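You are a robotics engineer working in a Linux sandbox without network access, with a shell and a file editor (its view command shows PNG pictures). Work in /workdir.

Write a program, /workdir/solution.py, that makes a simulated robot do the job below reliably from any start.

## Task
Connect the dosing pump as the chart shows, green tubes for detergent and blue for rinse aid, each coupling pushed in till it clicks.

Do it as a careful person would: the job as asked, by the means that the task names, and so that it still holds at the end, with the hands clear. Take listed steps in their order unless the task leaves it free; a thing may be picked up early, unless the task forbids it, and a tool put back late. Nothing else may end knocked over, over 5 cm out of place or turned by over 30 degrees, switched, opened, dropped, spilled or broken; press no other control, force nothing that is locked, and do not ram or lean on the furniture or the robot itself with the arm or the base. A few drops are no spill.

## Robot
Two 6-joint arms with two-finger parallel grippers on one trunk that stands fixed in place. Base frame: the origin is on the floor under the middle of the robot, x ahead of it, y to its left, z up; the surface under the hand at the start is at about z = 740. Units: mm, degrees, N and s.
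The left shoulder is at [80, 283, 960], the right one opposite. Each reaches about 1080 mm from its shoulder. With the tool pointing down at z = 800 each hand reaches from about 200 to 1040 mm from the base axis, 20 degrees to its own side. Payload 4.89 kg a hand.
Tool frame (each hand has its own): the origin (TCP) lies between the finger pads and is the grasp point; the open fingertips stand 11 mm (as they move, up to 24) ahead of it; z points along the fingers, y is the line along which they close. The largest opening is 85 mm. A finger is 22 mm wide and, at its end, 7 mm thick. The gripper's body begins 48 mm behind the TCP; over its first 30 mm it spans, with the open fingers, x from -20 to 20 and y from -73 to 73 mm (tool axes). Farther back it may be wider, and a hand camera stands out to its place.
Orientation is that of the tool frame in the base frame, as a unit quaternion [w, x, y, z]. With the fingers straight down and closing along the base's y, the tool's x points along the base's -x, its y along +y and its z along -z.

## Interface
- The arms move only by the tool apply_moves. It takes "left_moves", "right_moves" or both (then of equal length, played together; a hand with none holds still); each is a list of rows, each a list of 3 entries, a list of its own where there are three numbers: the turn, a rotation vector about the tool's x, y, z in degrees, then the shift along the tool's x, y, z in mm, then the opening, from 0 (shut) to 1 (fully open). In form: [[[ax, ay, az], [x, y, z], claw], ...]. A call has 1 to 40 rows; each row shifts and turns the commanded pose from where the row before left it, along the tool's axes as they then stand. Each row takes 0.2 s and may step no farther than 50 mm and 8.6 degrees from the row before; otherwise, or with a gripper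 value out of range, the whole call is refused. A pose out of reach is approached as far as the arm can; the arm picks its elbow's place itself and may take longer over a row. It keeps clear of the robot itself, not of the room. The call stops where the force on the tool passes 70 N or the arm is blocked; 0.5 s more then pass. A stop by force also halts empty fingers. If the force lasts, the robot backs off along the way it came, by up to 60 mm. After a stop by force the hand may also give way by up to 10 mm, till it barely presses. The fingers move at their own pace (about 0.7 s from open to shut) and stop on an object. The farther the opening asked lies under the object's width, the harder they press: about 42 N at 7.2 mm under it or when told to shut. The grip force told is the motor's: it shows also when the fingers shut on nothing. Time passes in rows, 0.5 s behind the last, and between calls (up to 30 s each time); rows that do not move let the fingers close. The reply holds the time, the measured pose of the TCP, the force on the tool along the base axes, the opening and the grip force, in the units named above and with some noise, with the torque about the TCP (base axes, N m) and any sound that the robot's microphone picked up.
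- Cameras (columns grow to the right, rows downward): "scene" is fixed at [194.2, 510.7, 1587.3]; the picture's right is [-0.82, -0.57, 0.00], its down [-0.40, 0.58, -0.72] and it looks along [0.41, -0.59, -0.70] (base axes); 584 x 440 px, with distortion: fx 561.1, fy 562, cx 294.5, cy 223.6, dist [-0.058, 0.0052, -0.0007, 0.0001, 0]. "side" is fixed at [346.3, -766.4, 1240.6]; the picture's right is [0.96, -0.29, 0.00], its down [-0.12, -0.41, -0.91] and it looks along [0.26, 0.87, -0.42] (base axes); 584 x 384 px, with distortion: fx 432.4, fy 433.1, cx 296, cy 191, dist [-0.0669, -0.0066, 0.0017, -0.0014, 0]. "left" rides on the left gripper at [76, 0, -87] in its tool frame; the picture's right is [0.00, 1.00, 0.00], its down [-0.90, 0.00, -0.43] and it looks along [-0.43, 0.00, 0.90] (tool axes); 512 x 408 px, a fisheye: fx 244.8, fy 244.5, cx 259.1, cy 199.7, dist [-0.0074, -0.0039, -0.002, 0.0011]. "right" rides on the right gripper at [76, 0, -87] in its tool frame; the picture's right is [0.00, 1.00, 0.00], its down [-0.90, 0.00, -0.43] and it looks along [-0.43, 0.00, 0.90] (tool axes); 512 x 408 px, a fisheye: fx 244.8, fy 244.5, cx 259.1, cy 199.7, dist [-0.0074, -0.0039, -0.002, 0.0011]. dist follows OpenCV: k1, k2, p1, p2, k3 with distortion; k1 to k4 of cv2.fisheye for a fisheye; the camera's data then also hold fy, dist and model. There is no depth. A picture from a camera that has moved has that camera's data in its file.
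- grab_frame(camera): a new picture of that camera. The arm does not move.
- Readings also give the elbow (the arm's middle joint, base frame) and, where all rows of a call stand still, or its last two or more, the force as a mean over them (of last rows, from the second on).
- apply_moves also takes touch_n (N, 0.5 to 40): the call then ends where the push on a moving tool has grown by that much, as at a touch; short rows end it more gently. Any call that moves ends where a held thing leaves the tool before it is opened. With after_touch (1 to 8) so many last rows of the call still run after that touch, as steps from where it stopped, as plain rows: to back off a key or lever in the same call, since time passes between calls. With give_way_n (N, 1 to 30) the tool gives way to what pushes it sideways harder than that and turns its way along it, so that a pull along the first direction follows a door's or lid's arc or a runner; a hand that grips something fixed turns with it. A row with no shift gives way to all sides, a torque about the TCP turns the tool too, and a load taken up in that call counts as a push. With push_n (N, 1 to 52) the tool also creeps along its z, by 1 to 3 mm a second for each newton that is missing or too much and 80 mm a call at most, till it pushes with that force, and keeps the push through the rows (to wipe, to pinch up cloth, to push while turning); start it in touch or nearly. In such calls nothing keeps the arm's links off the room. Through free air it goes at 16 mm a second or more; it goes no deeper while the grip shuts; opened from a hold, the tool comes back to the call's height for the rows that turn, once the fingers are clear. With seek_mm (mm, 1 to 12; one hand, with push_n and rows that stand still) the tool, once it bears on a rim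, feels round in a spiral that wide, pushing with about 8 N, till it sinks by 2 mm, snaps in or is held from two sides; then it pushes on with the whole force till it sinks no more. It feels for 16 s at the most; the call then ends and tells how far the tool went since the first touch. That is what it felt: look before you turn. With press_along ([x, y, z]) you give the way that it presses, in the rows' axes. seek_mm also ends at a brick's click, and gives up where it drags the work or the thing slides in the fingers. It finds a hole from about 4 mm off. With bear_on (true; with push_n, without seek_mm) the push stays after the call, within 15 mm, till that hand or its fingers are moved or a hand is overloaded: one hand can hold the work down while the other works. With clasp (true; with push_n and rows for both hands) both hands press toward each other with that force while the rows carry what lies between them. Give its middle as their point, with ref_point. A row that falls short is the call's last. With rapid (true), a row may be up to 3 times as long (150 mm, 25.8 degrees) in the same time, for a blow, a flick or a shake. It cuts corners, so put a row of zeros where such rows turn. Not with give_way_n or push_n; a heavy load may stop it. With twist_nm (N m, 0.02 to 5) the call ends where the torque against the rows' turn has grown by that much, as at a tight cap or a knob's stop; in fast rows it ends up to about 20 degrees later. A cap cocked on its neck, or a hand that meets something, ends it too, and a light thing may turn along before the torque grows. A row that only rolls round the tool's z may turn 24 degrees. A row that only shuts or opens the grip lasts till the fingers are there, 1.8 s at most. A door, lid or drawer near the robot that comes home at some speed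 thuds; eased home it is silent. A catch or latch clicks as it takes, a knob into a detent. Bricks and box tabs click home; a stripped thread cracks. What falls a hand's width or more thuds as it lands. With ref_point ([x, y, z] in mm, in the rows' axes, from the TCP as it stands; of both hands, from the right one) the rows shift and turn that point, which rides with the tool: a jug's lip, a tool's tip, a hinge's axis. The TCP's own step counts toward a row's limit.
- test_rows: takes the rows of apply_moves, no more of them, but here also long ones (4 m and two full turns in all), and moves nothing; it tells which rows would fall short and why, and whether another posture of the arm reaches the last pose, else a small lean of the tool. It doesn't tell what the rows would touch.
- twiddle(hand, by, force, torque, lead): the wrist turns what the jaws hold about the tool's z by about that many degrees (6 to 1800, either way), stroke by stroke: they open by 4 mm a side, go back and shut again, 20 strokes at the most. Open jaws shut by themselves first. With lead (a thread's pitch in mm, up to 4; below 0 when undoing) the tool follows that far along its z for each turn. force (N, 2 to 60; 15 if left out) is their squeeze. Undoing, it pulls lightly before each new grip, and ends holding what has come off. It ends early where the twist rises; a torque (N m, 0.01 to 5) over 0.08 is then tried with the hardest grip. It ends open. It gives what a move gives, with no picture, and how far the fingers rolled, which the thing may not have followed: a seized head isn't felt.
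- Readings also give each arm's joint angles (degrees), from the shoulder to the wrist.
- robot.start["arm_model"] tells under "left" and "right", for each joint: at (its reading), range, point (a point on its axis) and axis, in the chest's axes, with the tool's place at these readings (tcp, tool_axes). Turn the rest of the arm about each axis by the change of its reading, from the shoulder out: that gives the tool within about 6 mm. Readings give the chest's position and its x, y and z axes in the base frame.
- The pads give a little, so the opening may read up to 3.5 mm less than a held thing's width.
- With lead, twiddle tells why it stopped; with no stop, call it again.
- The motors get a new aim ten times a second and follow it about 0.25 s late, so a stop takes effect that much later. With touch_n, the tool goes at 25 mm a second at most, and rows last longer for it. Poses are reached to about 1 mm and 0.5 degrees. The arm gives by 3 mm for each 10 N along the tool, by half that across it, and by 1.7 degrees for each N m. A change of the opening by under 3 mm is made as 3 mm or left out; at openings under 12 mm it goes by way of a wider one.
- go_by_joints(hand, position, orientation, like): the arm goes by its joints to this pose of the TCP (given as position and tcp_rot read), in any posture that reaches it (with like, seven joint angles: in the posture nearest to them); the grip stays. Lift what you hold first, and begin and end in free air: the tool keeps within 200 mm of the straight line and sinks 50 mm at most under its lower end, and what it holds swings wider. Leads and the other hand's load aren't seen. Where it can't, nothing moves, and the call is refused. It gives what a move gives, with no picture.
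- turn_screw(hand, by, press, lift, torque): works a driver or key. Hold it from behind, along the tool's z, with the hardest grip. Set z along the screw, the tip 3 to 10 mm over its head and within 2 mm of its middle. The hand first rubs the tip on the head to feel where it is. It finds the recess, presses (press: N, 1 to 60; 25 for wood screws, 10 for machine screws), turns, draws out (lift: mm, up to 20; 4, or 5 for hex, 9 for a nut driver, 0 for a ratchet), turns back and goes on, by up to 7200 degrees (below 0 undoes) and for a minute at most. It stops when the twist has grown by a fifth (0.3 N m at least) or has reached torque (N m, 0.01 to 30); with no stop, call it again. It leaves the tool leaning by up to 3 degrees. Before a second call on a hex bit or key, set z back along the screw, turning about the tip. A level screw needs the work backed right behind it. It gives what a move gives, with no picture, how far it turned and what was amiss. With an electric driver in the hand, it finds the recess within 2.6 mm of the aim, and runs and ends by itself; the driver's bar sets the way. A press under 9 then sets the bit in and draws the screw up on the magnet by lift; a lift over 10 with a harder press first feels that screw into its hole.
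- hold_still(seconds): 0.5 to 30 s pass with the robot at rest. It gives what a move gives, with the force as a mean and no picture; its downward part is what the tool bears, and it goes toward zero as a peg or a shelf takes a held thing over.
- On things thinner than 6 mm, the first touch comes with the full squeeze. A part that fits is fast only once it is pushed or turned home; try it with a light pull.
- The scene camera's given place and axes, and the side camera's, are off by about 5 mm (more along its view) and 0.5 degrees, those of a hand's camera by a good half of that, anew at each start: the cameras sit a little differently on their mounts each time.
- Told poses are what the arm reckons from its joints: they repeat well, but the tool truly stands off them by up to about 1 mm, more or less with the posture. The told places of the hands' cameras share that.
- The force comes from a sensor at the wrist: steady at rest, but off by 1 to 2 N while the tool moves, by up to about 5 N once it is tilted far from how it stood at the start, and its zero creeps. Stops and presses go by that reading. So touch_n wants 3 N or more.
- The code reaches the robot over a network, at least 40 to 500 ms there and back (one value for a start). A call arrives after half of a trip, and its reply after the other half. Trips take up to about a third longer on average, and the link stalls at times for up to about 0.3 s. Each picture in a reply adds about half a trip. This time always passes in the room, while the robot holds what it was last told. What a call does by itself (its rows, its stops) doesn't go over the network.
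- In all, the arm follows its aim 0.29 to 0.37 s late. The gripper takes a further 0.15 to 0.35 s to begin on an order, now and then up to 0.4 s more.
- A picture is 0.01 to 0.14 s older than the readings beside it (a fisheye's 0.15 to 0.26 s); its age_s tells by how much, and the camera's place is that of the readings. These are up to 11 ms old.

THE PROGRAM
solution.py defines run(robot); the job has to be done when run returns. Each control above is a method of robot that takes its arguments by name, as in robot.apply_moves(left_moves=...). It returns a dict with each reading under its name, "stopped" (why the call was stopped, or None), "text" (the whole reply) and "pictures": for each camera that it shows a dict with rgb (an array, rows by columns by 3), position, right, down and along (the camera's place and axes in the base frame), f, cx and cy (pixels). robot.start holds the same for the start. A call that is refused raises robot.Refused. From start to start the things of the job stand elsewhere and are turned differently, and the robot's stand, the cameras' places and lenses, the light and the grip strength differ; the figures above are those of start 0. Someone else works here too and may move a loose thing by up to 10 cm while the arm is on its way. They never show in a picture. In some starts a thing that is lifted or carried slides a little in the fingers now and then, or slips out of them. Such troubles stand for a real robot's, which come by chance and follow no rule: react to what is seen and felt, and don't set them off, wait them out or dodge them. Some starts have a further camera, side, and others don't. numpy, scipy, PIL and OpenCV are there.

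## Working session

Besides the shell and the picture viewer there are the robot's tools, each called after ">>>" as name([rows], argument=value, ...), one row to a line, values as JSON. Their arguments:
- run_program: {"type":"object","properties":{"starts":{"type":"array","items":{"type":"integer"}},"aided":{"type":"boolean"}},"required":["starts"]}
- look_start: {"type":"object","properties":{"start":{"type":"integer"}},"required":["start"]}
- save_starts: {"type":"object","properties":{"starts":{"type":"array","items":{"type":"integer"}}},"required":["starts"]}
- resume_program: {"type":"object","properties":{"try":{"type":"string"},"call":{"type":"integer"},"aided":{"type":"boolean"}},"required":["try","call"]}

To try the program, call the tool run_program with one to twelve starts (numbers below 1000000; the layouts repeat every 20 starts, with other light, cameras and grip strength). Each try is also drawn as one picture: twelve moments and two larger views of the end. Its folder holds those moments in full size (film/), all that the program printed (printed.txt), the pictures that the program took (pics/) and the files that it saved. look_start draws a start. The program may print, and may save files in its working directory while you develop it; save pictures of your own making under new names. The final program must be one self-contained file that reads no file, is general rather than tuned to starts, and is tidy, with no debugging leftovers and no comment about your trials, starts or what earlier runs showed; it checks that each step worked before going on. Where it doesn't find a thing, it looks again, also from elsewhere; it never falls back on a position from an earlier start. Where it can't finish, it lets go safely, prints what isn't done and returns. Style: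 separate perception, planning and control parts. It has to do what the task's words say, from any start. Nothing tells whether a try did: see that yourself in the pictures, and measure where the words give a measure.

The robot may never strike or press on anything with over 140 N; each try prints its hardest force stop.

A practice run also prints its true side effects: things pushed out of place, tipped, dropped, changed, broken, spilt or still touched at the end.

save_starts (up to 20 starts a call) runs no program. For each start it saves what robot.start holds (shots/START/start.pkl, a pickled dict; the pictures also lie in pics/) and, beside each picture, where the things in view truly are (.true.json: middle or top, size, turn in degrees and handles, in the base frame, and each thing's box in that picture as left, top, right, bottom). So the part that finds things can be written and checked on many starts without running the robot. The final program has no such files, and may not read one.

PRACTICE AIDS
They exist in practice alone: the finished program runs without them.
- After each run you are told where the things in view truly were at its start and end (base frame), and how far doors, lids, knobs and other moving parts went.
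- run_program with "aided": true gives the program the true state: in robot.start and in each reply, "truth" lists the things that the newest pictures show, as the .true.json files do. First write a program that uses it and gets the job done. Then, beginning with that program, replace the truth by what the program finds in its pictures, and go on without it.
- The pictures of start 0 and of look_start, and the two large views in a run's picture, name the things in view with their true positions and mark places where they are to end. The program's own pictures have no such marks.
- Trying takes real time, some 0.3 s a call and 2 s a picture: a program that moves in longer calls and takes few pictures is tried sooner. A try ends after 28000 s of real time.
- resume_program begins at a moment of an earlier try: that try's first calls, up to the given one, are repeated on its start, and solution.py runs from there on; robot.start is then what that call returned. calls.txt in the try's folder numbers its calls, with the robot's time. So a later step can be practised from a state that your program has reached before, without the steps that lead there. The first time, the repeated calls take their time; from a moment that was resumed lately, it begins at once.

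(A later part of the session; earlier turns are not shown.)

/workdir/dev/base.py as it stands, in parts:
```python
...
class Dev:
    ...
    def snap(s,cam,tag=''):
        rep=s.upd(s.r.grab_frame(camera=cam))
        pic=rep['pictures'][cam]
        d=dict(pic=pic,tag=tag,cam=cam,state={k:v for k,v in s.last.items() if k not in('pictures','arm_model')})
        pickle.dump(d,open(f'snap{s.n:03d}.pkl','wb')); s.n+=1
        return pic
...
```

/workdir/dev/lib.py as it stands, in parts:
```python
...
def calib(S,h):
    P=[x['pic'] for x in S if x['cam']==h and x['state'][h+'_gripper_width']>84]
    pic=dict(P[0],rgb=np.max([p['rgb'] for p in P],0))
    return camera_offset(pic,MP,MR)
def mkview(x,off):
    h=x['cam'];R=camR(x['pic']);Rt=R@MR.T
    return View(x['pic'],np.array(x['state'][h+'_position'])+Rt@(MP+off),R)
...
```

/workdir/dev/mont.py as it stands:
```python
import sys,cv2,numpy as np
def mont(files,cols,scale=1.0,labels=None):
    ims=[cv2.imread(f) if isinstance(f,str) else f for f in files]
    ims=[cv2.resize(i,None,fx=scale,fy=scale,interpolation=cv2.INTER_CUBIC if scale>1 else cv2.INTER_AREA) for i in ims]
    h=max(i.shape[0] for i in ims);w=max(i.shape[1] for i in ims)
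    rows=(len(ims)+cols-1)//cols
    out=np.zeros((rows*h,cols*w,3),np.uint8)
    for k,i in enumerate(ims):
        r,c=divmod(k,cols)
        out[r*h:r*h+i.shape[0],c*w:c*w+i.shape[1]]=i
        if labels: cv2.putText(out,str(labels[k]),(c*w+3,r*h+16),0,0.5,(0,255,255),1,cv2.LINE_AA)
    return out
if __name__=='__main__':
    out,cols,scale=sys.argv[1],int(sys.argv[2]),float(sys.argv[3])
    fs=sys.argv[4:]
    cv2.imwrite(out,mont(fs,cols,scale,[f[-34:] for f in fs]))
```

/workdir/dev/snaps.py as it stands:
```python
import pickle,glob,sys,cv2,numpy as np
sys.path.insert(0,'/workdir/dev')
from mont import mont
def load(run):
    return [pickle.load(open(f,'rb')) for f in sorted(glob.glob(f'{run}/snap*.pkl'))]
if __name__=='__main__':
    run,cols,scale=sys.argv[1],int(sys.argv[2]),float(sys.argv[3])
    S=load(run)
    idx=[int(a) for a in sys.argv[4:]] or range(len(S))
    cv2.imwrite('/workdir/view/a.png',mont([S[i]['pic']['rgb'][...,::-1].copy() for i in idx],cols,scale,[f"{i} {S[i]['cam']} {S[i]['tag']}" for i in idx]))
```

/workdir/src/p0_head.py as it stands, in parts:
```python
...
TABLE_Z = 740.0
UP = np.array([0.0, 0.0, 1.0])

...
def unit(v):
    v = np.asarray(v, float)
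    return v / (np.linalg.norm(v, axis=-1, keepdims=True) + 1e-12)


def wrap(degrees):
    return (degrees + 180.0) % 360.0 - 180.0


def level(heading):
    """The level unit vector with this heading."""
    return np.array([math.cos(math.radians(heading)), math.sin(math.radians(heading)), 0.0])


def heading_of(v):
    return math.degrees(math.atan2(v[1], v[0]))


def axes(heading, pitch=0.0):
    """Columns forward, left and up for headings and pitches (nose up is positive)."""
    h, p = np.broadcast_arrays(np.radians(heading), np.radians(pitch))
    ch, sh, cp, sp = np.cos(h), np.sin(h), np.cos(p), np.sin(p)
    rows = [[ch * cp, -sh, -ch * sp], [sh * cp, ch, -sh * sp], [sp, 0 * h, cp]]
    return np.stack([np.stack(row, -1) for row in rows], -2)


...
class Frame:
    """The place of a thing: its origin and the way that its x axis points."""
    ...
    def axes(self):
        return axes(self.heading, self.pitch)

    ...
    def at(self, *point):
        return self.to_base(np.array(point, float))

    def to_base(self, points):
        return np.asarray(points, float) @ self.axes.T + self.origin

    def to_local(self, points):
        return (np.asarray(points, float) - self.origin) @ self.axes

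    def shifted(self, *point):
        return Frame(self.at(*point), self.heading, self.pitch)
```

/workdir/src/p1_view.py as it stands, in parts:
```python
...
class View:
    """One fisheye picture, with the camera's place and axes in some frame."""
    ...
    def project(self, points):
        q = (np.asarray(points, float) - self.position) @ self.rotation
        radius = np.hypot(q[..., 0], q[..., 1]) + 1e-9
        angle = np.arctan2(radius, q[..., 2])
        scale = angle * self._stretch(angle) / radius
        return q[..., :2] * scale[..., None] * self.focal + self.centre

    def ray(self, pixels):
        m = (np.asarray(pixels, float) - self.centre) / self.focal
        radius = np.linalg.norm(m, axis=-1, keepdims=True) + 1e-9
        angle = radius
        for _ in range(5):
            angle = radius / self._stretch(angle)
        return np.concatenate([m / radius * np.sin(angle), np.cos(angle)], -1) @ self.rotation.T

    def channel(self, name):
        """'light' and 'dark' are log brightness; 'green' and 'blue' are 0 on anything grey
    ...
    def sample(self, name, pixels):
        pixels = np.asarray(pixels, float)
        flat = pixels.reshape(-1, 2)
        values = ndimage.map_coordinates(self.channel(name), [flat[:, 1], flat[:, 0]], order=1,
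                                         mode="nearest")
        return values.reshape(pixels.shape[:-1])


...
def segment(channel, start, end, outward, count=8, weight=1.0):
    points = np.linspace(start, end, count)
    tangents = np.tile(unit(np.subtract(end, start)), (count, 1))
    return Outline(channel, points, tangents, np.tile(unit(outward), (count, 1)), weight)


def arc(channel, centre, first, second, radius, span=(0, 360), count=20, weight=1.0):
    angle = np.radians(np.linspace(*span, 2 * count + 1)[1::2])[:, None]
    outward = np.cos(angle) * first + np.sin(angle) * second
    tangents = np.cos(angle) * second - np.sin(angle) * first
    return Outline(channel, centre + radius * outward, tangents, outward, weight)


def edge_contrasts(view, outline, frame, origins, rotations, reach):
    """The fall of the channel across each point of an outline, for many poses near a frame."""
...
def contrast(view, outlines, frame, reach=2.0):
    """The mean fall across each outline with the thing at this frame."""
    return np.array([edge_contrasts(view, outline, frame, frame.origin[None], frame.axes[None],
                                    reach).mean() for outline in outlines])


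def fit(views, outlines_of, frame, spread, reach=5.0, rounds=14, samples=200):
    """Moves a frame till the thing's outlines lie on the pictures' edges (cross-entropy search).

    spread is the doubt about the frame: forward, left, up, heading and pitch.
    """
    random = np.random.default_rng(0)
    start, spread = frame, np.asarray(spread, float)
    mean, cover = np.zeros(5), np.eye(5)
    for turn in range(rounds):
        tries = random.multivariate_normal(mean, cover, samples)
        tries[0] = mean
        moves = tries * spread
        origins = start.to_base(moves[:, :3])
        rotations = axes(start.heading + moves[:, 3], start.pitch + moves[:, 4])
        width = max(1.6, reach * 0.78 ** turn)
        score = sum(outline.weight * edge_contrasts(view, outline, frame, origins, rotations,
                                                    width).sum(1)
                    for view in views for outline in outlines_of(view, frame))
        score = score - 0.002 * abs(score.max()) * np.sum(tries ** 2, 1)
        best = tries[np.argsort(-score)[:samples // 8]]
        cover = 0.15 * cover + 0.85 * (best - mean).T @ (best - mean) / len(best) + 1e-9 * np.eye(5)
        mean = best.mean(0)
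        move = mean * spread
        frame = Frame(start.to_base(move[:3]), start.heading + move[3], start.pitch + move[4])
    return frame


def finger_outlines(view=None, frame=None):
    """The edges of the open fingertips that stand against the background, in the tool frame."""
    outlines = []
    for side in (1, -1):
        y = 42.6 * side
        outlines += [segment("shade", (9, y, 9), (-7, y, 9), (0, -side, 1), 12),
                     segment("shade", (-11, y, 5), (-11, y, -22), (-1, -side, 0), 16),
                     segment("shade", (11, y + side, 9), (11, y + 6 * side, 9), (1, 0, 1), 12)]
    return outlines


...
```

View /workdir/view/a.png

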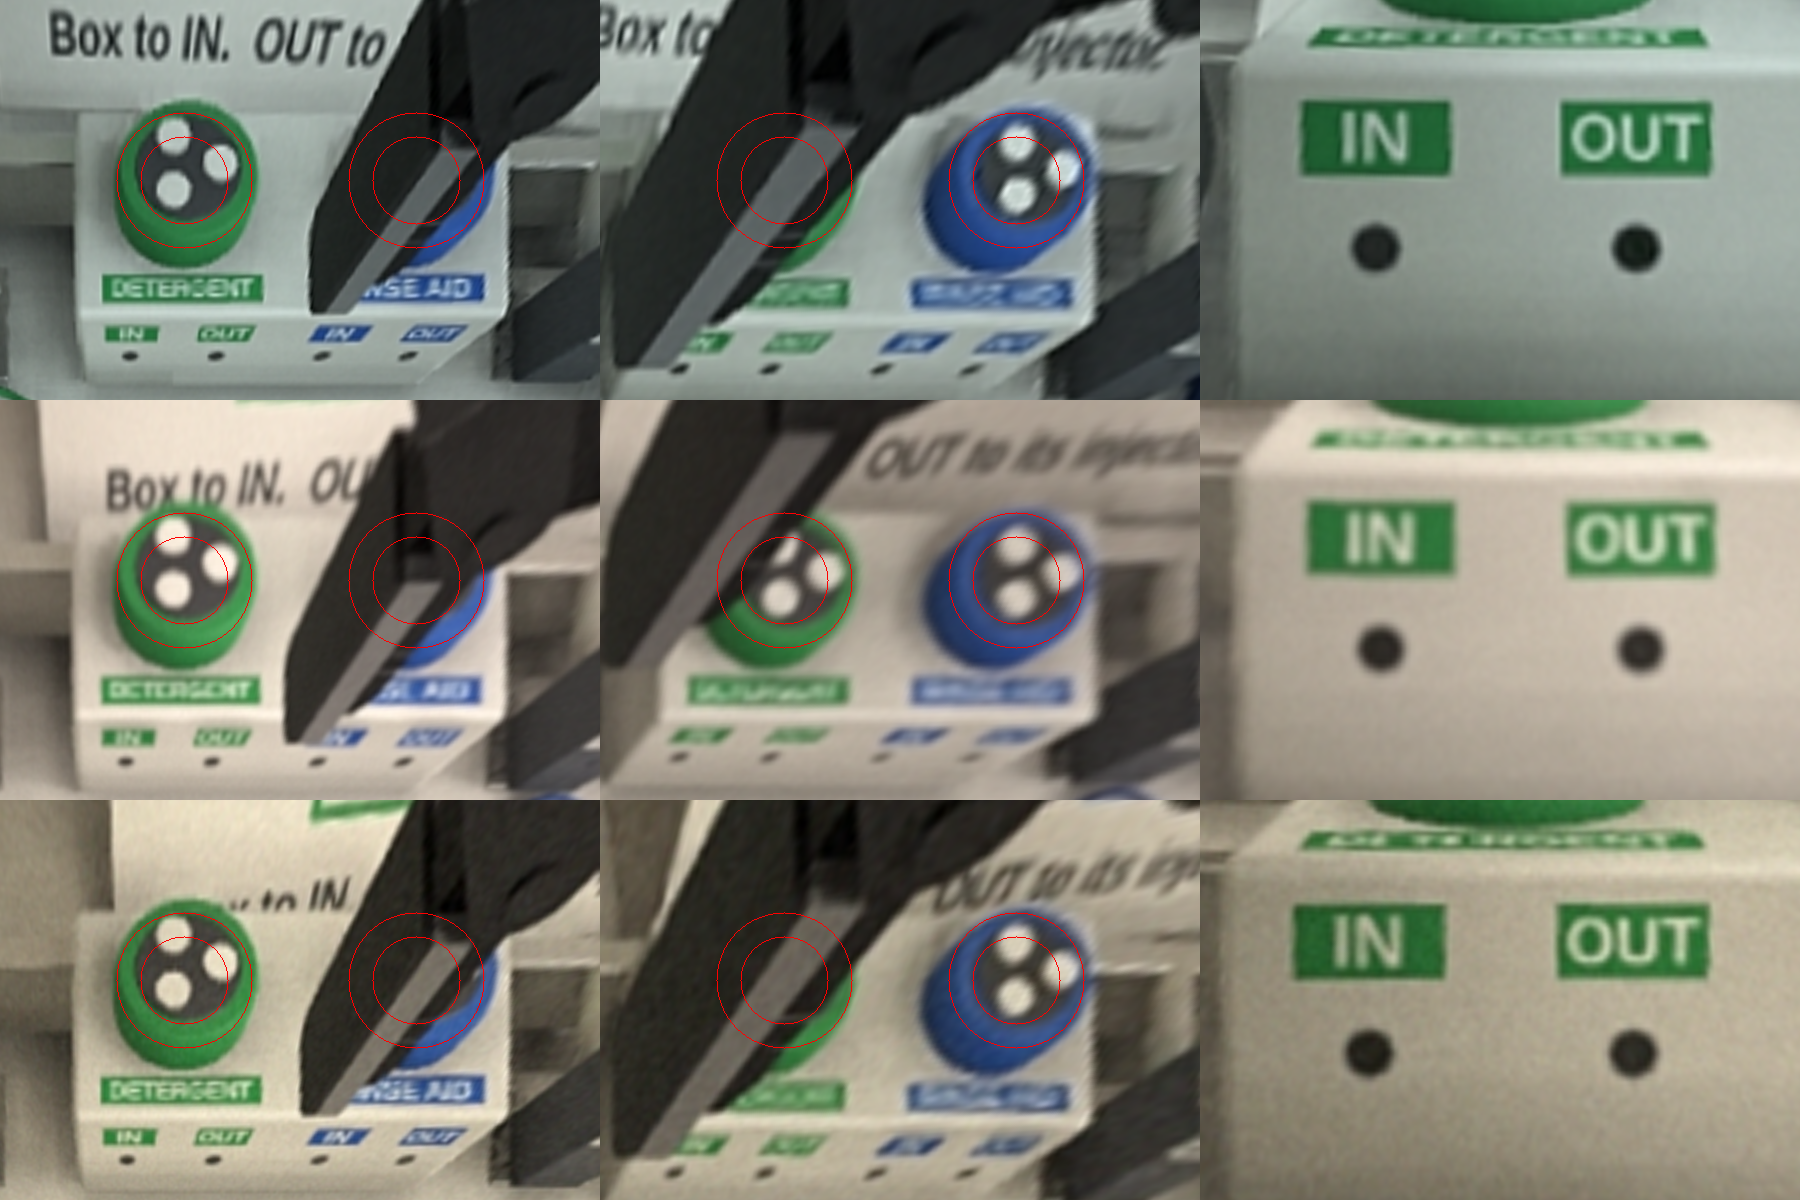

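```bash
cd /workdir; cat >> src/p1_view.py <<'E'


@dataclass
class Patch:
    """A level region of a thing, in its own frame, where a channel is high (or low)."""
    channel: str
    height: float
    covers: object
    weight: float


class Plan:
    """A rectangle of the room seen from above, as a grid in some frame."""

    def __init__(self, frame, x_range, y_range, step):
        self.frame, self.step = frame, step
        self.corner = np.array([x_range[0], y_range[0]], float)
        self.grid = np.stack(np.meshgrid(np.arange(*x_range, step), np.arange(*y_range, step),
                                         indexing="ij"), -1)

    def place(self, cells, z):
        flat = self.corner + self.step * np.asarray(cells, float)
        points = self.frame.to_base(np.concatenate([flat, 0 * flat[..., :1]], -1))
        points[..., 2] = z
        return points

    def cell(self, points):
        return (self.frame.to_local(points)[..., :2] - self.corner) / self.step

    def map(self, view, channel, z):
        points = self.place((self.grid - self.corner) / self.step, z)
        return view.sample(channel, view.project(points)).astype(np.float32)

    def match(self, views, patches, z, headings, size):
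        """How well a thing's patches fit at each heading and cell, with its origin at height z."""
        maps = {key: np.mean([self.map(view, key[0], z + key[1]) for view in views], 0)
                for key in {(patch.channel, patch.height) for patch in patches}}
        ticks = self.step * np.arange(-(size // self.step), size // self.step + 1)
        offsets = np.stack(np.meshgrid(ticks, ticks, [0], indexing="ij"), -1)[:, :, 0]
        scores = []
        for heading in headings:
            x, y, _ = np.moveaxis(offsets @ axes(heading - self.frame.heading), -1, 0)
            kernels = dict.fromkeys(maps, 0.0)
            for patch in patches:
                inside = patch.covers(x, y)
                kernels[patch.channel, patch.height] += patch.weight * inside / inside.sum()
            scores.append(sum(cv2.filter2D(maps[key], -1, kernel.astype(np.float32))
                              for key, kernel in kernels.items()))
        return np.array(scores)


def band(x_range, y_range):
    """The region between these limits of x and of the distance from the x axis."""
    return lambda x, y: ((x_range[0] <= x) & (x <= x_range[1])
                         & (y_range[0] <= abs(y)) & (abs(y) <= y_range[1]))
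E
cat > src/p2_row.py <<'E'


# ----------------------------------------------------------------------------
# Perception: the pump, the injectors and the boxes
# ----------------------------------------------------------------------------
# A port's frame lies in its mouth and points into it. The pump's frame lies likewise in the
# middle of its front, and a box's frame is that of its port.

COLOURS = {"green": 1, "blue": -1}
PORT_HEIGHT = 40.0
HEAD_SPACING, PORT_SPACING, INJECTOR_SPACING = 116.0, 52.0, 400.0
BOX_LOW, BOX_HIGH = np.array([0.0, -55.0, -40.0]), np.array([110.0, 55.0, 130.0])
BOX_PRINT_LINE = 57.0


def pump_patches():
    patches = []
    for colour, side in COLOURS.items():
        def ring(inner, outer, middle=side * HEAD_SPACING / 2):
            return lambda x, y: abs(np.hypot(x - 60, y - middle) - (inner + outer) / 2) <= (
                outer - inner) / 2

        def strip(near, far, middle=side * HEAD_SPACING / 2):
            return lambda x, y: band((near, far), (0, 38))(x, y - middle)

        hue = colour + " hue"
        patches += [Patch(hue, 53, ring(27, 34), 1.0), Patch(hue, 53, ring(0, 20), -1.0),
                    Patch(hue, 33, strip(10, 21), 1.0), Patch(hue, 33, strip(-2, 5), -1.0)]
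    return patches


def spot_pump(views):
    """The pump's rough frame from far pictures, by its heads and name plates; None if unseen."""
    plan = Plan(Frame(np.zeros(3)), (350, 1050), (-450, 450), 3.0)
    headings = np.arange(-30, 31, 3)
    z = TABLE_Z + PORT_HEIGHT
    scores = plan.match(views, pump_patches(), z, headings, 130)
    turn, *cell = np.unravel_index(scores.argmax(), scores.shape)
    return Frame(plan.place(cell, z), headings[turn]) if scores.max() > 0.9 else None


def hole_outline(y=0.0, radius=4.7):
    return arc("dark", y * LEFT, LEFT, UP, radius, count=16)


def label_outlines(channel, y, z, half_width, half_height):
    outlines = []
    for side in (1, -1):
        row, column = z + side * half_height, y + side * half_width
        outlines += [segment(channel, (0, y - 0.9 * half_width, row),
                             (0, y + 0.9 * half_width, row), side * UP, 5),
                     segment(channel, (0, column, z - 0.8 * half_height),
                             (0, column, z + 0.8 * half_height), side * LEFT, 3)]
    return outlines


def pump_port_places(colour):
    return [COLOURS[colour] * HEAD_SPACING / 2 + side * PORT_SPACING / 2 for side in (1, -1)]


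def pump_outlines(view=None, frame=None):
    return [outline for colour in COLOURS for y in pump_port_places(colour)
            for outline in [hole_outline(y), *label_outlines(colour, y, 22, 14.5, 7)]]


def injector_outlines(view=None, frame=None):
    return [hole_outline(radius=4.2), *label_outlines("light", 0, 21.5, 21, 7)]


def measure(views, outlines_of, guess, spread):
    """A thing's frame from near pictures; None if its outlines don't show there."""
    frame = fit(views, outlines_of, guess, spread, reach=7, rounds=20, samples=300)
    seen = max(contrast(view, outlines_of(view, frame), frame).mean() for view in views)
    return frame if seen > 0.25 else None


def reads_out(views, port):
    """How much the label over a pump's port looks like the longer word, OUT, rather than IN."""
    y, z = np.meshgrid(np.linspace(8.5, 12, 8), np.linspace(18.5, 25.5, 8))
    flanks = np.stack([0 * y, y, z], -1)
    flanks = port.to_base([flanks, flanks * [1, -1, 1]])
    return np.median([view.sample("plain", view.project(flanks)).mean() for view in views])


def box_hits(origins, rotations, eye, rays):
    """For many poses of a box: which rays meet its coloured faces, and which its white front."""
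    start = np.einsum("pi,pij->pj", eye - origins, rotations)[:, None]
    way = rays @ rotations + 1e-9
    first, second = (BOX_LOW - start) / way, (BOX_HIGH - start) / way
    entry = np.minimum(first, second)
    distance = entry.max(-1)
    hit = (distance < np.maximum(first, second).min(-1)) & (distance > 0)
    white = (entry[..., 0] == distance) & (start[..., 2] + distance * way[..., 2] < BOX_PRINT_LINE)
    return hit & ~white, hit & white


def spot_box(views, colour, guess, spread):
    """A box's frame by the shape of its coloured faces; None if it isn't there."""
    sights = []
    for view in views:
        rows, columns = view.channel("plain").shape
        pixels = np.mgrid[2:columns:4, 2:rows:4].reshape(2, -1).T
        rays = view.ray(pixels)
        tinted = np.clip(2.5 * view.sample(colour + " hue", pixels), 0, 1)
        to_box = guess.at(55, 0, 45) - view.position
        near = np.linalg.norm(np.cross(rays, to_box), axis=1) < 120 + 2.5 * max(spread[:2])
        keep = near & (rays @ to_box > 0) & ((tinted > 0.5) | (view.sample("plain", pixels) > 0.45))
        sights.append((view.position, rays[keep].astype(np.float32), 2 * tinted[keep] - 1))

    def agreement(origins, rotations):
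        gain, count = 0, 0
        for eye, rays, tinted in sights:
            coloured, white = box_hits(origins, rotations, eye, rays)
            gain = gain + coloured @ tinted - white @ np.maximum(tinted, 0)
            count = count + coloured.sum(1)
        return gain, count

    frame = search(lambda origins, rotations, *_: agreement(origins, rotations)[0], guess, spread,
                   rounds=14, samples=160)
    gain, count = agreement(frame.origin[None], frame.axes[None])
    return frame if count[0] > 100 and gain[0] > 0.65 * count[0] else None


def box_outlines(colour):
    hue = colour + " hue"
    return [hole_outline(),
            segment(hue, (0, -50, BOX_PRINT_LINE), (0, 50, BOX_PRINT_LINE), -UP, 16)]
E
python3 - <<'E'
import re
s=open('/workdir/src/p1_view.py').read()
a=s.index('def fit(');b=s.index('def finger_outlines')
s=s[:a]+'''def search(score_of, start, spread, rounds, samples):
    """The frame near start with the best score, by a cross-entropy search.

    spread is the doubt about start: forward, left, up, heading and pitch.
    """
    random = np.random.default_rng(0)
    frame, spread = start, np.asarray(spread, float)
    mean, cover = np.zeros(5), np.eye(5)
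    for turn in range(rounds):
        tries = random.multivariate_normal(mean, cover, samples)
        tries[0] = mean
        moves = tries * spread
        rotations = axes(start.heading + moves[:, 3], start.pitch + moves[:, 4])
        score = score_of(start.to_base(moves[:, :3]), rotations, frame, turn)
        score = score - 0.002 * abs(score.max()) * np.sum(tries ** 2, 1)
        best = tries[np.argsort(-score)[:samples // 8]]
        cover = 0.15 * cover + 0.85 * (best - mean).T @ (best - mean) / len(best) + 1e-9 * np.eye(5)
        mean = best.mean(0)
        move = mean * spread
        frame = Frame(start.to_base(move[:3]), start.heading + move[3], start.pitch + move[4])
    return frame


def fit(views, outlines_of, start, spread, reach=5.0, rounds=14, samples=200):
    """Moves a frame till the thing's outlines lie on the pictures' edges."""
    def score_of(origins, rotations, frame, turn):
        width = max(1.6, reach * 0.78 ** turn)
        return sum(outline.weight
                   * edge_contrasts(view, outline, frame, origins, rotations, width).sum(1)
                   for view in views for outline in outlines_of(view, frame))

    return search(score_of, start, spread, rounds, samples)


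'''+s[b:]
open('/workdir/src/p1_view.py','w').write(s)
s=open('/workdir/src/p0_head.py').read()
s=s.replace('UP = np.array([0.0, 0.0, 1.0])','FORWARD, LEFT, UP = np.eye(3)')
open('/workdir/src/p0_head.py','w').write(s)
E
cat > dev/t2.py <<'E'
from lib import *
for s in range(10):
    S=load(f'runs/006_start{s}');T=pickle.load(open(f'runs/006_start{s}/truth.pkl','rb'))
    off={h:calib(S,h)[0] for h in('left','right')};V=[mkview(x,off[x['cam']]) for x in S]
    V0=[mkview(x,np.zeros(3)) for x in S[:2]]
    bx={t['name'][0]:t for t in T if t['name'].endswith('box')}
    t=time.time();p=spot_pump(V0); t1=time.time()-t
    out=f'{s} {p.origin.round()} {p.heading} {t1:.1f}s '
    for k,b,col in((2,'d','green'),(8,'r','blue')):
        f=measure([V[k+2],V[k+3],V[k+4]],pump_outlines,p,(6,6,3,2,0))
        g=measure([V[k+2],V[k+3],V[k+4]],injector_outlines,f.shifted(0,COLOURS[col]*200,0),(3,6,0,0,0))
        ro=[round(reads_out([V[k+2],V[k+3]],f.shifted(0,y,0)),2) for y in pump_port_places(col)]
        B=Frame(np.array(bx[b]['centre'],float),bx[b]['yaw']+90).shifted(-55,0,-45)
        t=time.time();h=spot_box([V[k],V[k+1]],col,f.shifted(-30,COLOURS[col]*330,0),(40,40,0,20,0));t2=time.time()-t
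        h2=measure([V[k+5]],lambda v,fr:box_outlines(col),h,(4,4,0,3,0))
        out+=f"\n   {f.origin.round(1)} {f.heading:.1f} inj {f.to_local(g.origin).round(1)[:2]} {ro} box {B.to_local(h.origin).round(1)} {h.heading-B.heading:.1f} {t2:.1f}s fine {B.to_local(h2.origin).round(1)} {h2.heading-B.heading:.1f}"
    print(out)
E
python3 dev/t2.py
```

```text
0 [686.  27. 780.] 0 0.5s 
   [688.9  30.6 777.8] -0.2 inj [-2.000e-01  2.007e+02] [np.float32(0.36), np.float32(0.74)] box [ 0.4  0.7 -2.2] 0.1 2.5s fine [ 1.2  1.5 -2.2] 18.3
   [690.3  30.1 778.8] -0.2 inj [  -0.7 -200.7] [np.float32(0.47), np.float32(0.68)] box [-0.4 -1.5 -1.2] -0.6 3.0s fine [ 2.2  0.  -1.2] -16.9
1 [731. -69. 780.] 0 0.5s 
   [739.2 -70.  778. ] -0.1 inj [ -0.7 201.4] [np.float32(0.31), np.float32(0.66)] box [-0.9 -0.4 -2. ] -0.7 2.5s fine [ 0.5 -1.  -2. ] 16.5
   [739.2 -70.  778. ] 0.6 inj [  -0.5 -201.2] [np.float32(0.45), np.float32(0.74)] box [ 0.6 -1.7 -2. ] 0.8 2.4s fine [ 1.8 -1.1 -2. ] -17.0
2 [692. -24. 780.] 0 0.5s 
   [693.  -21.2 777.9] -0.1 inj [ -2.5 202.4] [np.float32(0.37), np.float32(0.68)] box [ 1.5 -0.6 -2.1] 0.0 2.6s fine [ 3.   0.4 -2.1] -17.7
   [691.  -19.8 779.4] -0.2 inj [  -1.3 -200.8] [np.float32(0.44), np.float32(0.66)] box [-1.5  0.  -0.6] -0.1 3.9s fine [ 0.6 -0.8 -0.6] -18.7
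3 [686. -69. 780.] 0 0.6s 
   [689.4 -69.2 778.1] -0.3 inj [ -0.8 200.3] [np.float32(0.39), np.float32(0.78)] box [-0.   1.3 -1.9] -0.2 2.9s fine [ 0.6  1.1 -1.9] 16.2
   [688.1 -70.  779.1] -0.3 inj [   0.  -199.9] [np.float32(0.46), np.float32(0.65)] box [-0.8 -0.4 -0.9] 0.2 2.5s fine [-0.1 -0.5 -0.9] 15.3
4 [590.  30. 780.] 0 0.3s 
   [590.2  29.7 779.9] 0.4 inj [ -1.5 200.3] [np.float32(0.4), np.float32(0.81)] box [-0.6  0.5 -0.1] 0.4 1.5s fine [-0.1  0.  -0.1] -13.3
   [588.2  30.  782. ] 0.0 inj [  -0.7 -199.2] [np.float32(0.45), np.float32(0.73)] box [0.1 0.4 2. ] 0.0 2.3s fine [-1.2  0.6  2. ] -11.4Traceback (most recent call last):
  File "/workdir/dev/t2.py", line 8, in <module>
    out=f'{s} {p.origin.round()} {p.heading} {t1:.1f}s '
               ^^^^^^^^
AttributeError: 'NoneType' object has no attribute 'origin'
```

```bash
cd /workdir; python3 - <<'E'
s=open('/workdir/src/p2_row.py').read()
a=s.index('def box_hits(')
s=s[:a]+'''def box_hits(origins, rotations, eye, rays):
    """For many poses of a box: which rays meet its coloured faces, and which its white front."""
    start = np.einsum("pi,pij->jp", eye - origins, rotations)[..., None].astype(np.float32)
    way = rotations.transpose(2, 0, 1).astype(np.float32) @ rays.T + np.float32(1e-9)
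    first, second = ((np.float32(limit)[:, None, None] - start) / way
                     for limit in (BOX_LOW, BOX_HIGH))
    entry = np.minimum(first, second)
    distance = entry.max(0)
    hit = distance < np.maximum(first, second).min(0)
    white = (entry[0] == distance) & (start[2] + distance * way[2] < BOX_PRINT_LINE)
    return hit & ~white, hit & white


def spot_box(views, colour, guess, spread):
    """A box's frame by the shape of its coloured faces; None if it isn't there."""
    sights = []
    for view in views:
        rows, columns = view.channel("plain").shape
        pixels = np.mgrid[2:columns:4, 2:rows:4].reshape(2, -1).T
        rays = view.ray(pixels)
        tinted = np.clip(2.5 * view.sample(colour + " hue", pixels), 0, 1)
        to_box = guess.at(55, 0, 45) - view.position
        near = np.linalg.norm(np.cross(rays, to_box), axis=1) < 120 + 2.5 * max(spread[:2])
        keep = near & (rays @ to_box > 0) & ((tinted > 0.5) | (view.sample("plain", pixels) > 0.45))
        sights.append((view.position, rays[keep].astype(np.float32), 2 * tinted[keep] - 1))

    def agreement(origins, rotations):
        gain, count = 0, 0
        for eye, rays, tinted in sights:
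            coloured, white = box_hits(origins, rotations, eye, rays)
            gain = gain + coloured @ tinted - white @ np.maximum(tinted, 0)
            count = count + coloured.sum(1)
        return gain, count

    frame = search(lambda origins, rotations, *_: agreement(origins, rotations)[0], guess, spread,
                   rounds=14, samples=160)
    gain, count = agreement(frame.origin[None], frame.axes[None])
    return frame if count[0] > 100 and gain[0] > 0.65 * count[0] else None
'''
open('/workdir/src/p2_row.py','w').write(s)
E
cat > src/p4_plan.py <<'E'


# ----------------------------------------------------------------------------
# Planning: poses, reach and clearance
# ----------------------------------------------------------------------------

GRASP_TILT = 28.0
GRASP_BEHIND_FRONT = 15.0
GRASP_REACH = 20.5
CAMERA_PLACE = np.array([76.0, 0.0, -86.7])
CAMERA_AXES = np.array([[0.0, -0.9027, -0.4303], [1.0, 0.0, 0.0], [0.0, -0.4303, 0.9027]])
FULL_OPENING = 85.0
LINK_RADIUS = 60.0


@dataclass
class Pose:
    """A tool's TCP, the heading that it leans toward, and its lean from straight down.
    The fingers close across that heading, and the camera is behind them."""
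    position: np.ndarray
    heading: float = 0.0
    tilt: float = 0.0

    @classmethod
    def of(cls, position, rotation):
        heading = wrap(heading_of(rotation[:, 1]) - 90.0)
        tilt = math.atan2(rotation[:, 2] @ level(heading), -rotation[2, 2])
        return cls(position, heading, math.degrees(tilt))

    @classmethod
    def looking_from(cls, eye, heading, tilt):
        pose = cls(eye, heading, tilt)
        return pose.moved(-pose.rotation @ CAMERA_PLACE)

    @classmethod
    def holding(cls, coupling):
        """The pose that has a coupling's barrel between the fingertips."""
        pose = cls(coupling.at(-GRASP_BEHIND_FRONT, 0, 0), wrap(coupling.heading),
                   GRASP_TILT + coupling.pitch)
        return pose.moved(-GRASP_REACH * pose.rotation[:, 2])

    @property
    def rotation(self):
        forward, left, up = axes(self.heading, self.tilt).T
        return np.column_stack([-forward, left, -up])

    def moved(self, shift):
        return Pose(self.position + shift, self.heading, self.tilt)

    def at_height(self, z):
        return self.moved((z - self.position[2]) * UP)

    def toward(self, other, step, turn):
        """The poses on the straight way to another, at most step and turn apart."""
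        shift, swing, lean = (other.position - self.position, other.heading - self.heading,
                              other.tilt - self.tilt)
        count = math.ceil(max(np.linalg.norm(shift) / step, math.hypot(swing, lean) / turn, 1))
        return [Pose(self.position + t * shift, self.heading + t * swing, self.tilt + t * lean)
                for t in np.arange(1, count + 1) / count]


class Kinematics:
    """One arm's joints, from the robot's own model of them."""

    def __init__(self, start, side):
        model = start["arm_model"][side]
        self.real = np.linalg.norm(model["axis"], axis=1) > 0.5
        chest = np.array(start["chest axes"])
        self.rest, self.limits = np.array(model["at"])[self.real], np.array(model["range"])[self.real]
        self.points = np.array(model["point"])[self.real] @ chest + start["chest position"]
        self.axes = unit(np.array(model["axis"])[self.real] @ chest)
        self.tcp = np.array(model["tcp"]) @ chest + start["chest position"]
        self.tool = (np.array(model["tool_axes"]) @ chest).T

    def forward(self, joints):
        """The TCP, the tool's axes, and each joint's point and axis."""
        turns = Rotation.from_rotvec(self.axes * np.radians(joints - self.rest)[:, None]).as_matrix()
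        rotation, shift, points, directions = np.eye(3), np.zeros(3), [], []
        for point, axis, turn in zip(self.points, self.axes, turns):
            points.append(rotation @ point + shift)
            directions.append(rotation @ axis)
            rotation = rotation @ turn
            shift = points[-1] - rotation @ point
        return (rotation @ self.tcp + shift, rotation @ self.tool, np.array(points),
                np.array(directions))

    def solve(self, pose, joints):
        """The joints near the given ones that reach a pose, and their points; None if none do."""
        for _ in range(12):
            tcp, tool, points, directions = self.forward(joints)
            turn = Rotation.from_matrix(pose.rotation @ tool.T).as_rotvec()
            error = np.concatenate([pose.position - tcp, 300 * turn])
            if np.linalg.norm(error) < 1.0:
                spare = np.minimum(joints - self.limits[:, 0], self.limits[:, 1] - joints)
                return (joints, points) if spare.min() > 4 else None
            jacobian = np.hstack([np.cross(directions, tcp - points), 300 * directions]).T
            change = np.linalg.solve(jacobian.T @ jacobian + 100 * np.eye(6), jacobian.T @ error)
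            joints = joints + np.clip(np.degrees(change), -20, 20)
        return None


@dataclass
class Block:
    """A box-shaped obstacle, by its limits in some frame."""
    frame: Frame
    low: tuple
    high: tuple

    def distance(self, points):
        local = self.frame.to_local(points)
        outside = np.maximum(self.low - local, local - self.high)
        return np.linalg.norm(np.maximum(outside, 0), axis=-1) + np.minimum(outside.max(-1), 0)


def fixtures(pump):
    """What stands fixed round the pump: itself, the injectors, the rail and chart behind them,
    and the wall at the bench's left end."""
    injectors = [Block(pump.shifted(0, side * INJECTOR_SPACING / 2, 0), (0, -24, -40), (114, 24, 33))
                 for side in (1, -1)]
    return [Block(pump, (0, -113, -40), (114, 113, 34)), Block(pump, (24, -94, 0), (96, 94, 56)),
            *injectors, Block(pump, (112, -520, -40), (135, 520, 20)),
            Block(pump, (125, -270, -40), (330, 270, 240)),
            Block(pump, (-900, 655, -800), (600, 800, 1200))]


def hand_points(opening):
    """Points on the hand's surface, in the tool frame."""
    half = opening / 2
    parts = [((-11, 11), half + 8, (-12, 23)), ((-18, 18), half + 28, (-48, -12)),
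             ((-20, 20), 62 + opening / 8, (-97, -48)), ((-55, -30), 18, (-118, -80)),
             ((35, 98), 15, (-115, -79)), ((-42, 42), 42, (-200, -97)), ((-55, 55), 55, (-300, -200))]
    points = []
    for x, y, z in parts:
        ticks = [np.linspace(low, high, 2 + int((high - low) / 14)) for low, high in (x, (-y, y), z)]
        grid = np.stack(np.meshgrid(*ticks, indexing="ij"), -1)
        shell = np.ones(grid.shape[:3], bool)
        shell[1:-1, 1:-1, 1:-1] = False
        points.append(grid[shell])
    return np.vstack(points)


class Planner:
    """Tells which ways an arm can take among the obstacles."""

    def __init__(self, kinematics):
        self.kinematics = kinematics
        self.obstacles = []

    def clearance(self, pose, opening):
        points = hand_points(opening) @ pose.rotation.T + pose.position
        return min((block.distance(points).min() for block in self.obstacles), default=np.inf)

    def joints_after(self, joints, poses, opening, margin):
        """The joints at the end of a way through these poses; None if it is barred."""
        for start, end in zip(poses, poses[1:]):
            for pose in start.toward(end, 25, 10):
                solution = self.kinematics.solve(pose, joints)
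                if solution is None or self.clearance(pose, opening) < margin:
                    return None
                joints, points = solution
                links = np.linspace(points[2:5], points[3:6], 8).reshape(-1, 3)
                if any(block.distance(links).min() < LINK_RADIUS + 10 for block in self.obstacles):
                    return None
        return joints

    def route(self, joints, start, goal, opening, height):
        """Up, across and down, no lower than this height: the poses and the last joints, or None."""
        margin = min(10, self.clearance(start, opening) - 1, self.clearance(goal, opening) - 1)
        lowest = max(height, min(start.position[2], goal.position[2]))
        for z in (lowest, lowest + 50, lowest + 120, lowest + 200):
            rise, fall = (pose.at_height(max(z, pose.position[2])) for pose in (start, goal))
            middles = [[], [replace(rise, position=fall.position)], [replace(fall, position=rise.position)]]
            for middle in middles:
                poses = [start, rise, *middle, fall, goal]
                end = self.joints_after(joints, poses, opening, margin)
                if end is not None:
                    return poses[1:], end
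        return None
E
cat > src/p5_ctrl.py <<'E'


# ----------------------------------------------------------------------------
# Control
# ----------------------------------------------------------------------------

class Setback(Exception):
    """A step didn't work; the job looks again and goes on from what it sees."""


class Arm:
    """One arm with its gripper and camera."""

    def __init__(self, robot, side, readings):
        self.robot, self.side, self.readings = robot, side, readings
        self.planner = Planner(Kinematics(robot.start, side))
        self.opening = FULL_OPENING
        self.camera_place = CAMERA_PLACE
        self.heard = ""

    def read(self, name):
        return np.array(self.readings[f"{self.side}_{name}"], float)

    @property
    def rotation(self):
        return Rotation.from_quat(np.roll(self.read("tcp_rot"), -1)).as_matrix()

    @property
    def pose(self):
        return Pose.of(self.read("position"), self.rotation)

    @property
    def joints(self):
        return self.read("joint angles")[self.planner.kinematics.real]

    @property
    def width(self):
        return float(self.read("gripper_width"))

    def look(self):
        reply = self.robot.grab_frame(camera=self.side)
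        self.readings.update(reply)
        picture = reply["pictures"][self.side]
        u, _, vt = np.linalg.svd(np.column_stack([picture[k] for k in ("right", "down", "along")]))
        tool = u @ vt @ CAMERA_AXES.T
        return View(picture, self.read("position") + tool @ self.camera_place, u @ vt)

    def play(self, rows, **options):
        """Runs rows; tells why they were stopped, if they were."""
        for first in range(0, len(rows), 40):
            reply = self.robot.apply_moves(**{self.side + "_moves": rows[first:first + 40]}, **options)
            self.readings.update(reply)
            self.heard += "".join(line for line in reply["text"].splitlines() if "heard" in line)
            if reply["stopped"]:
                return reply["stopped"]
        return None

    def follow(self, poses, step=45.0, turn=8.0, **options):
        """Goes straight from pose to pose; tells why it was stopped, if it was."""
        rows, last, rotation = [], self.pose, self.rotation
        for goal in poses:
            if rows and np.allclose(goal.position, last.position) and np.allclose(goal.rotation, rotation):
                continue
            for pose in last.toward(goal, step, turn):
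                swing = Rotation.from_matrix(rotation.T @ pose.rotation).as_rotvec(degrees=True)
                rows.append([swing.tolist(), ((pose.position - last.position) @ rotation).tolist(),
                             self.opening / FULL_OPENING])
                last, rotation = pose, pose.rotation
        return self.play(rows, **options)

    def go(self, *poses, **options):
        """Goes through free air."""
        stopped = self.follow(poses, **options)
        if stopped:
            raise Setback(f"the {self.side} arm was stopped: {stopped}")
        if np.linalg.norm(self.pose.position - poses[-1].position) > 6:
            raise Setback(f"the {self.side} arm fell short")

    def settle(self, pose):
        for _ in range(2):
            if np.linalg.norm(self.pose.position - pose.position) > 0.4:
                self.go(pose)

    def travel(self, goal, height, **options):
        """Goes round the obstacles, crossing no lower than this height."""
        route = self.planner.route(self.joints, self.pose, goal, self.width, height)
        if route is None:
            raise Setback(f"the {self.side} arm finds no clear way")
        self.go(*route[0], **options)

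    def still_rows(self, count):
        return [[[0, 0, 0], [0, 0, 0], self.opening / FULL_OPENING]] * count

    def grip(self, opening):
        self.opening = opening
        self.play(self.still_rows(1))

    def push(self, direction, force, rows, **options):
        return self.play(self.still_rows(rows), push_n=force,
                         press_along=(direction @ self.rotation).tolist(), **options)
E
python3 - <<'E'
import pickle
S=pickle.load(open('/workdir/shots/0/start.pkl','rb'));print(list(S.keys()))
S=pickle.load(open('/workdir/runs/005_start2/snap012.pkl','rb'));print(S['state'].keys());print(S['state']['text'])
for t in S['state']['truth']: print(t)
E
```

```text
['stopped', 'text', 'clock', 'left_position', 'left_tcp_rot', 'left_ft_force', 'left_torque', 'left_gripper_width', 'left_gripper_force', 'left_joint angles', 'left_elbow', 'right_position', 'right_tcp_rot', 'right_ft_force', 'right_torque', 'right_gripper_width', 'right_gripper_force', 'right_joint angles', 'right_elbow', 'chest position', 'chest axes', 'pictures', 'arm_model']
dict_keys(['stopped', 'text', 'clock', 'left_position', 'left_tcp_rot', 'left_ft_force', 'left_torque', 'left_gripper_width', 'left_gripper_force', 'left_joint angles', 'left_elbow', 'right_position', 'right_tcp_rot', 'right_ft_force', 'right_torque', 'right_gripper_width', 'right_gripper_force', 'right_joint angles', 'right_elbow', 'chest position', 'chest axes', 'truth', "left joints allow a turn about the tool's z of", "right joints allow a turn about the tool's z of", 'left_mean force', 'right_mean force', 'taken'])
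taken
{'name': 'green dosing tube', 'centre': [469.0, 120.0, 744.0], 'corners': [[425.0, 204.0, 743.0], [481.0, 13.0, 748.0], [529.0, 31.0, 748.0], [455.0, 210.0, 743.0]], 'top_z': 748.0}
{'name': 'green coupling', 'centre': [489.0, -8.0, 748.0], 'size': [16.0, 16.0, 48.0], 'yaw': -146.0, 'tilt': 90, 'foot_top_z': [740.0, 756.0]}
{'name': 'green coupling', 'centre': [537.0, 10.0, 748.0], 'size': [16.0, 16.0, 48.0], 'yaw': -109.0, 'tilt': 90, 'foot_top_z': [740.0, 756.0]}
{'name': 'green dosing tube', 'centre': [627.0, 220.0, 744.0], 'corners': [[596.0, 117.0, 748.0], [648.0, 115.0, 748.0], [649.0, 308.0, 743.0], [613.0, 310.0, 743.0]], 'top_z': 748.0}
{'name': 'green coupling', 'centre': [595.0, 94.0, 748.0], 'size': [16.0, 16.0, 48.0], 'yaw': -169.0, 'tilt': 90, 'foot_top_z': [740.0, 756.0]}
{'name': 'green coupling', 'centre': [647.0, 92.0, 748.0], 'size': [16.0, 16.0, 48.0], 'yaw': -131.0, 'tilt': 90, 'foot_top_z': [740.0, 756.0]}
{'name': 'blue dosing tube', 'centre': [496.0, -435.0, 752.0], 'corners': [[438.0, -493.0, 743.0], [483.0, -515.0, 745.0], [618.0, -391.0, 779.0], [469.0, -314.0, 748.0]], 'top_z': 779.0}
{'name': 'blue coupling', 'centre': [472.0, -291.0, 748.0], 'size': [16.0, 16.0, 48.0], 'yaw': 178.0, 'tilt': 90, 'foot_top_z': [740.0, 756.0]}
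{'name': 'blue coupling', 'centre': [639.0, -382.0, 779.0], 'size': [16.0, 16.0, 48.0], 'yaw': -133.0, 'tilt': 92, 'foot_top_z': [770.0, 788.0]}
{'name': 'blue dosing tube', 'centre': [627.0, -330.0, 744.0], 'corners': [[589.0, -238.0, 748.0], [613.0, -416.0, 743.0], [661.0, -405.0, 743.0], [637.0, -219.0, 748.0]], 'top_z': 748.0}
{'name': 'blue coupling', 'centre': [580.0, -217.0, 748.0], 'size': [16.0, 16.0, 48.0], 'yaw': -123.0, 'tilt': 90, 'foot_top_z': [740.0, 756.0]}
{'name': 'blue coupling', 'centre': [629.0, -198.0, 748.0], 'size': [16.0, 16.0, 48.0], 'yaw': -137.0, 'tilt': 90, 'foot_top_z': [740.0, 756.0]}
{'name': 'rinse aid box', 'centre': [716.0, -349.0, 825.0], 'size': [110.0, 109.0, 170.0], 'yaw': -67.0, 'tilt': 0, 'foot_top_z': [740.0, 910.0]}
{'name': 'steel baffle', 'centre': [665.0, -584.0, 749.0], 'size': [36.0, 190.0, 18.0], 'yaw': -90.0, 'tilt': 0, 'foot_top_z': [740.0, 758.0]}
{'name': 'steel baffle', 'centre': [665.0, -646.0, 749.0], 'size': [36.0, 190.0, 18.0], 'yaw': -90.0, 'tilt': 0, 'foot_top_z': [740.0, 758.0]}
{'name': 'detergent box', 'centre': [724.0, 310.0, 825.0], 'size': [110.0, 109.0, 170.0], 'yaw': -62.0, 'tilt': 0, 'foot_top_z': [740.0, 910.0]}
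```

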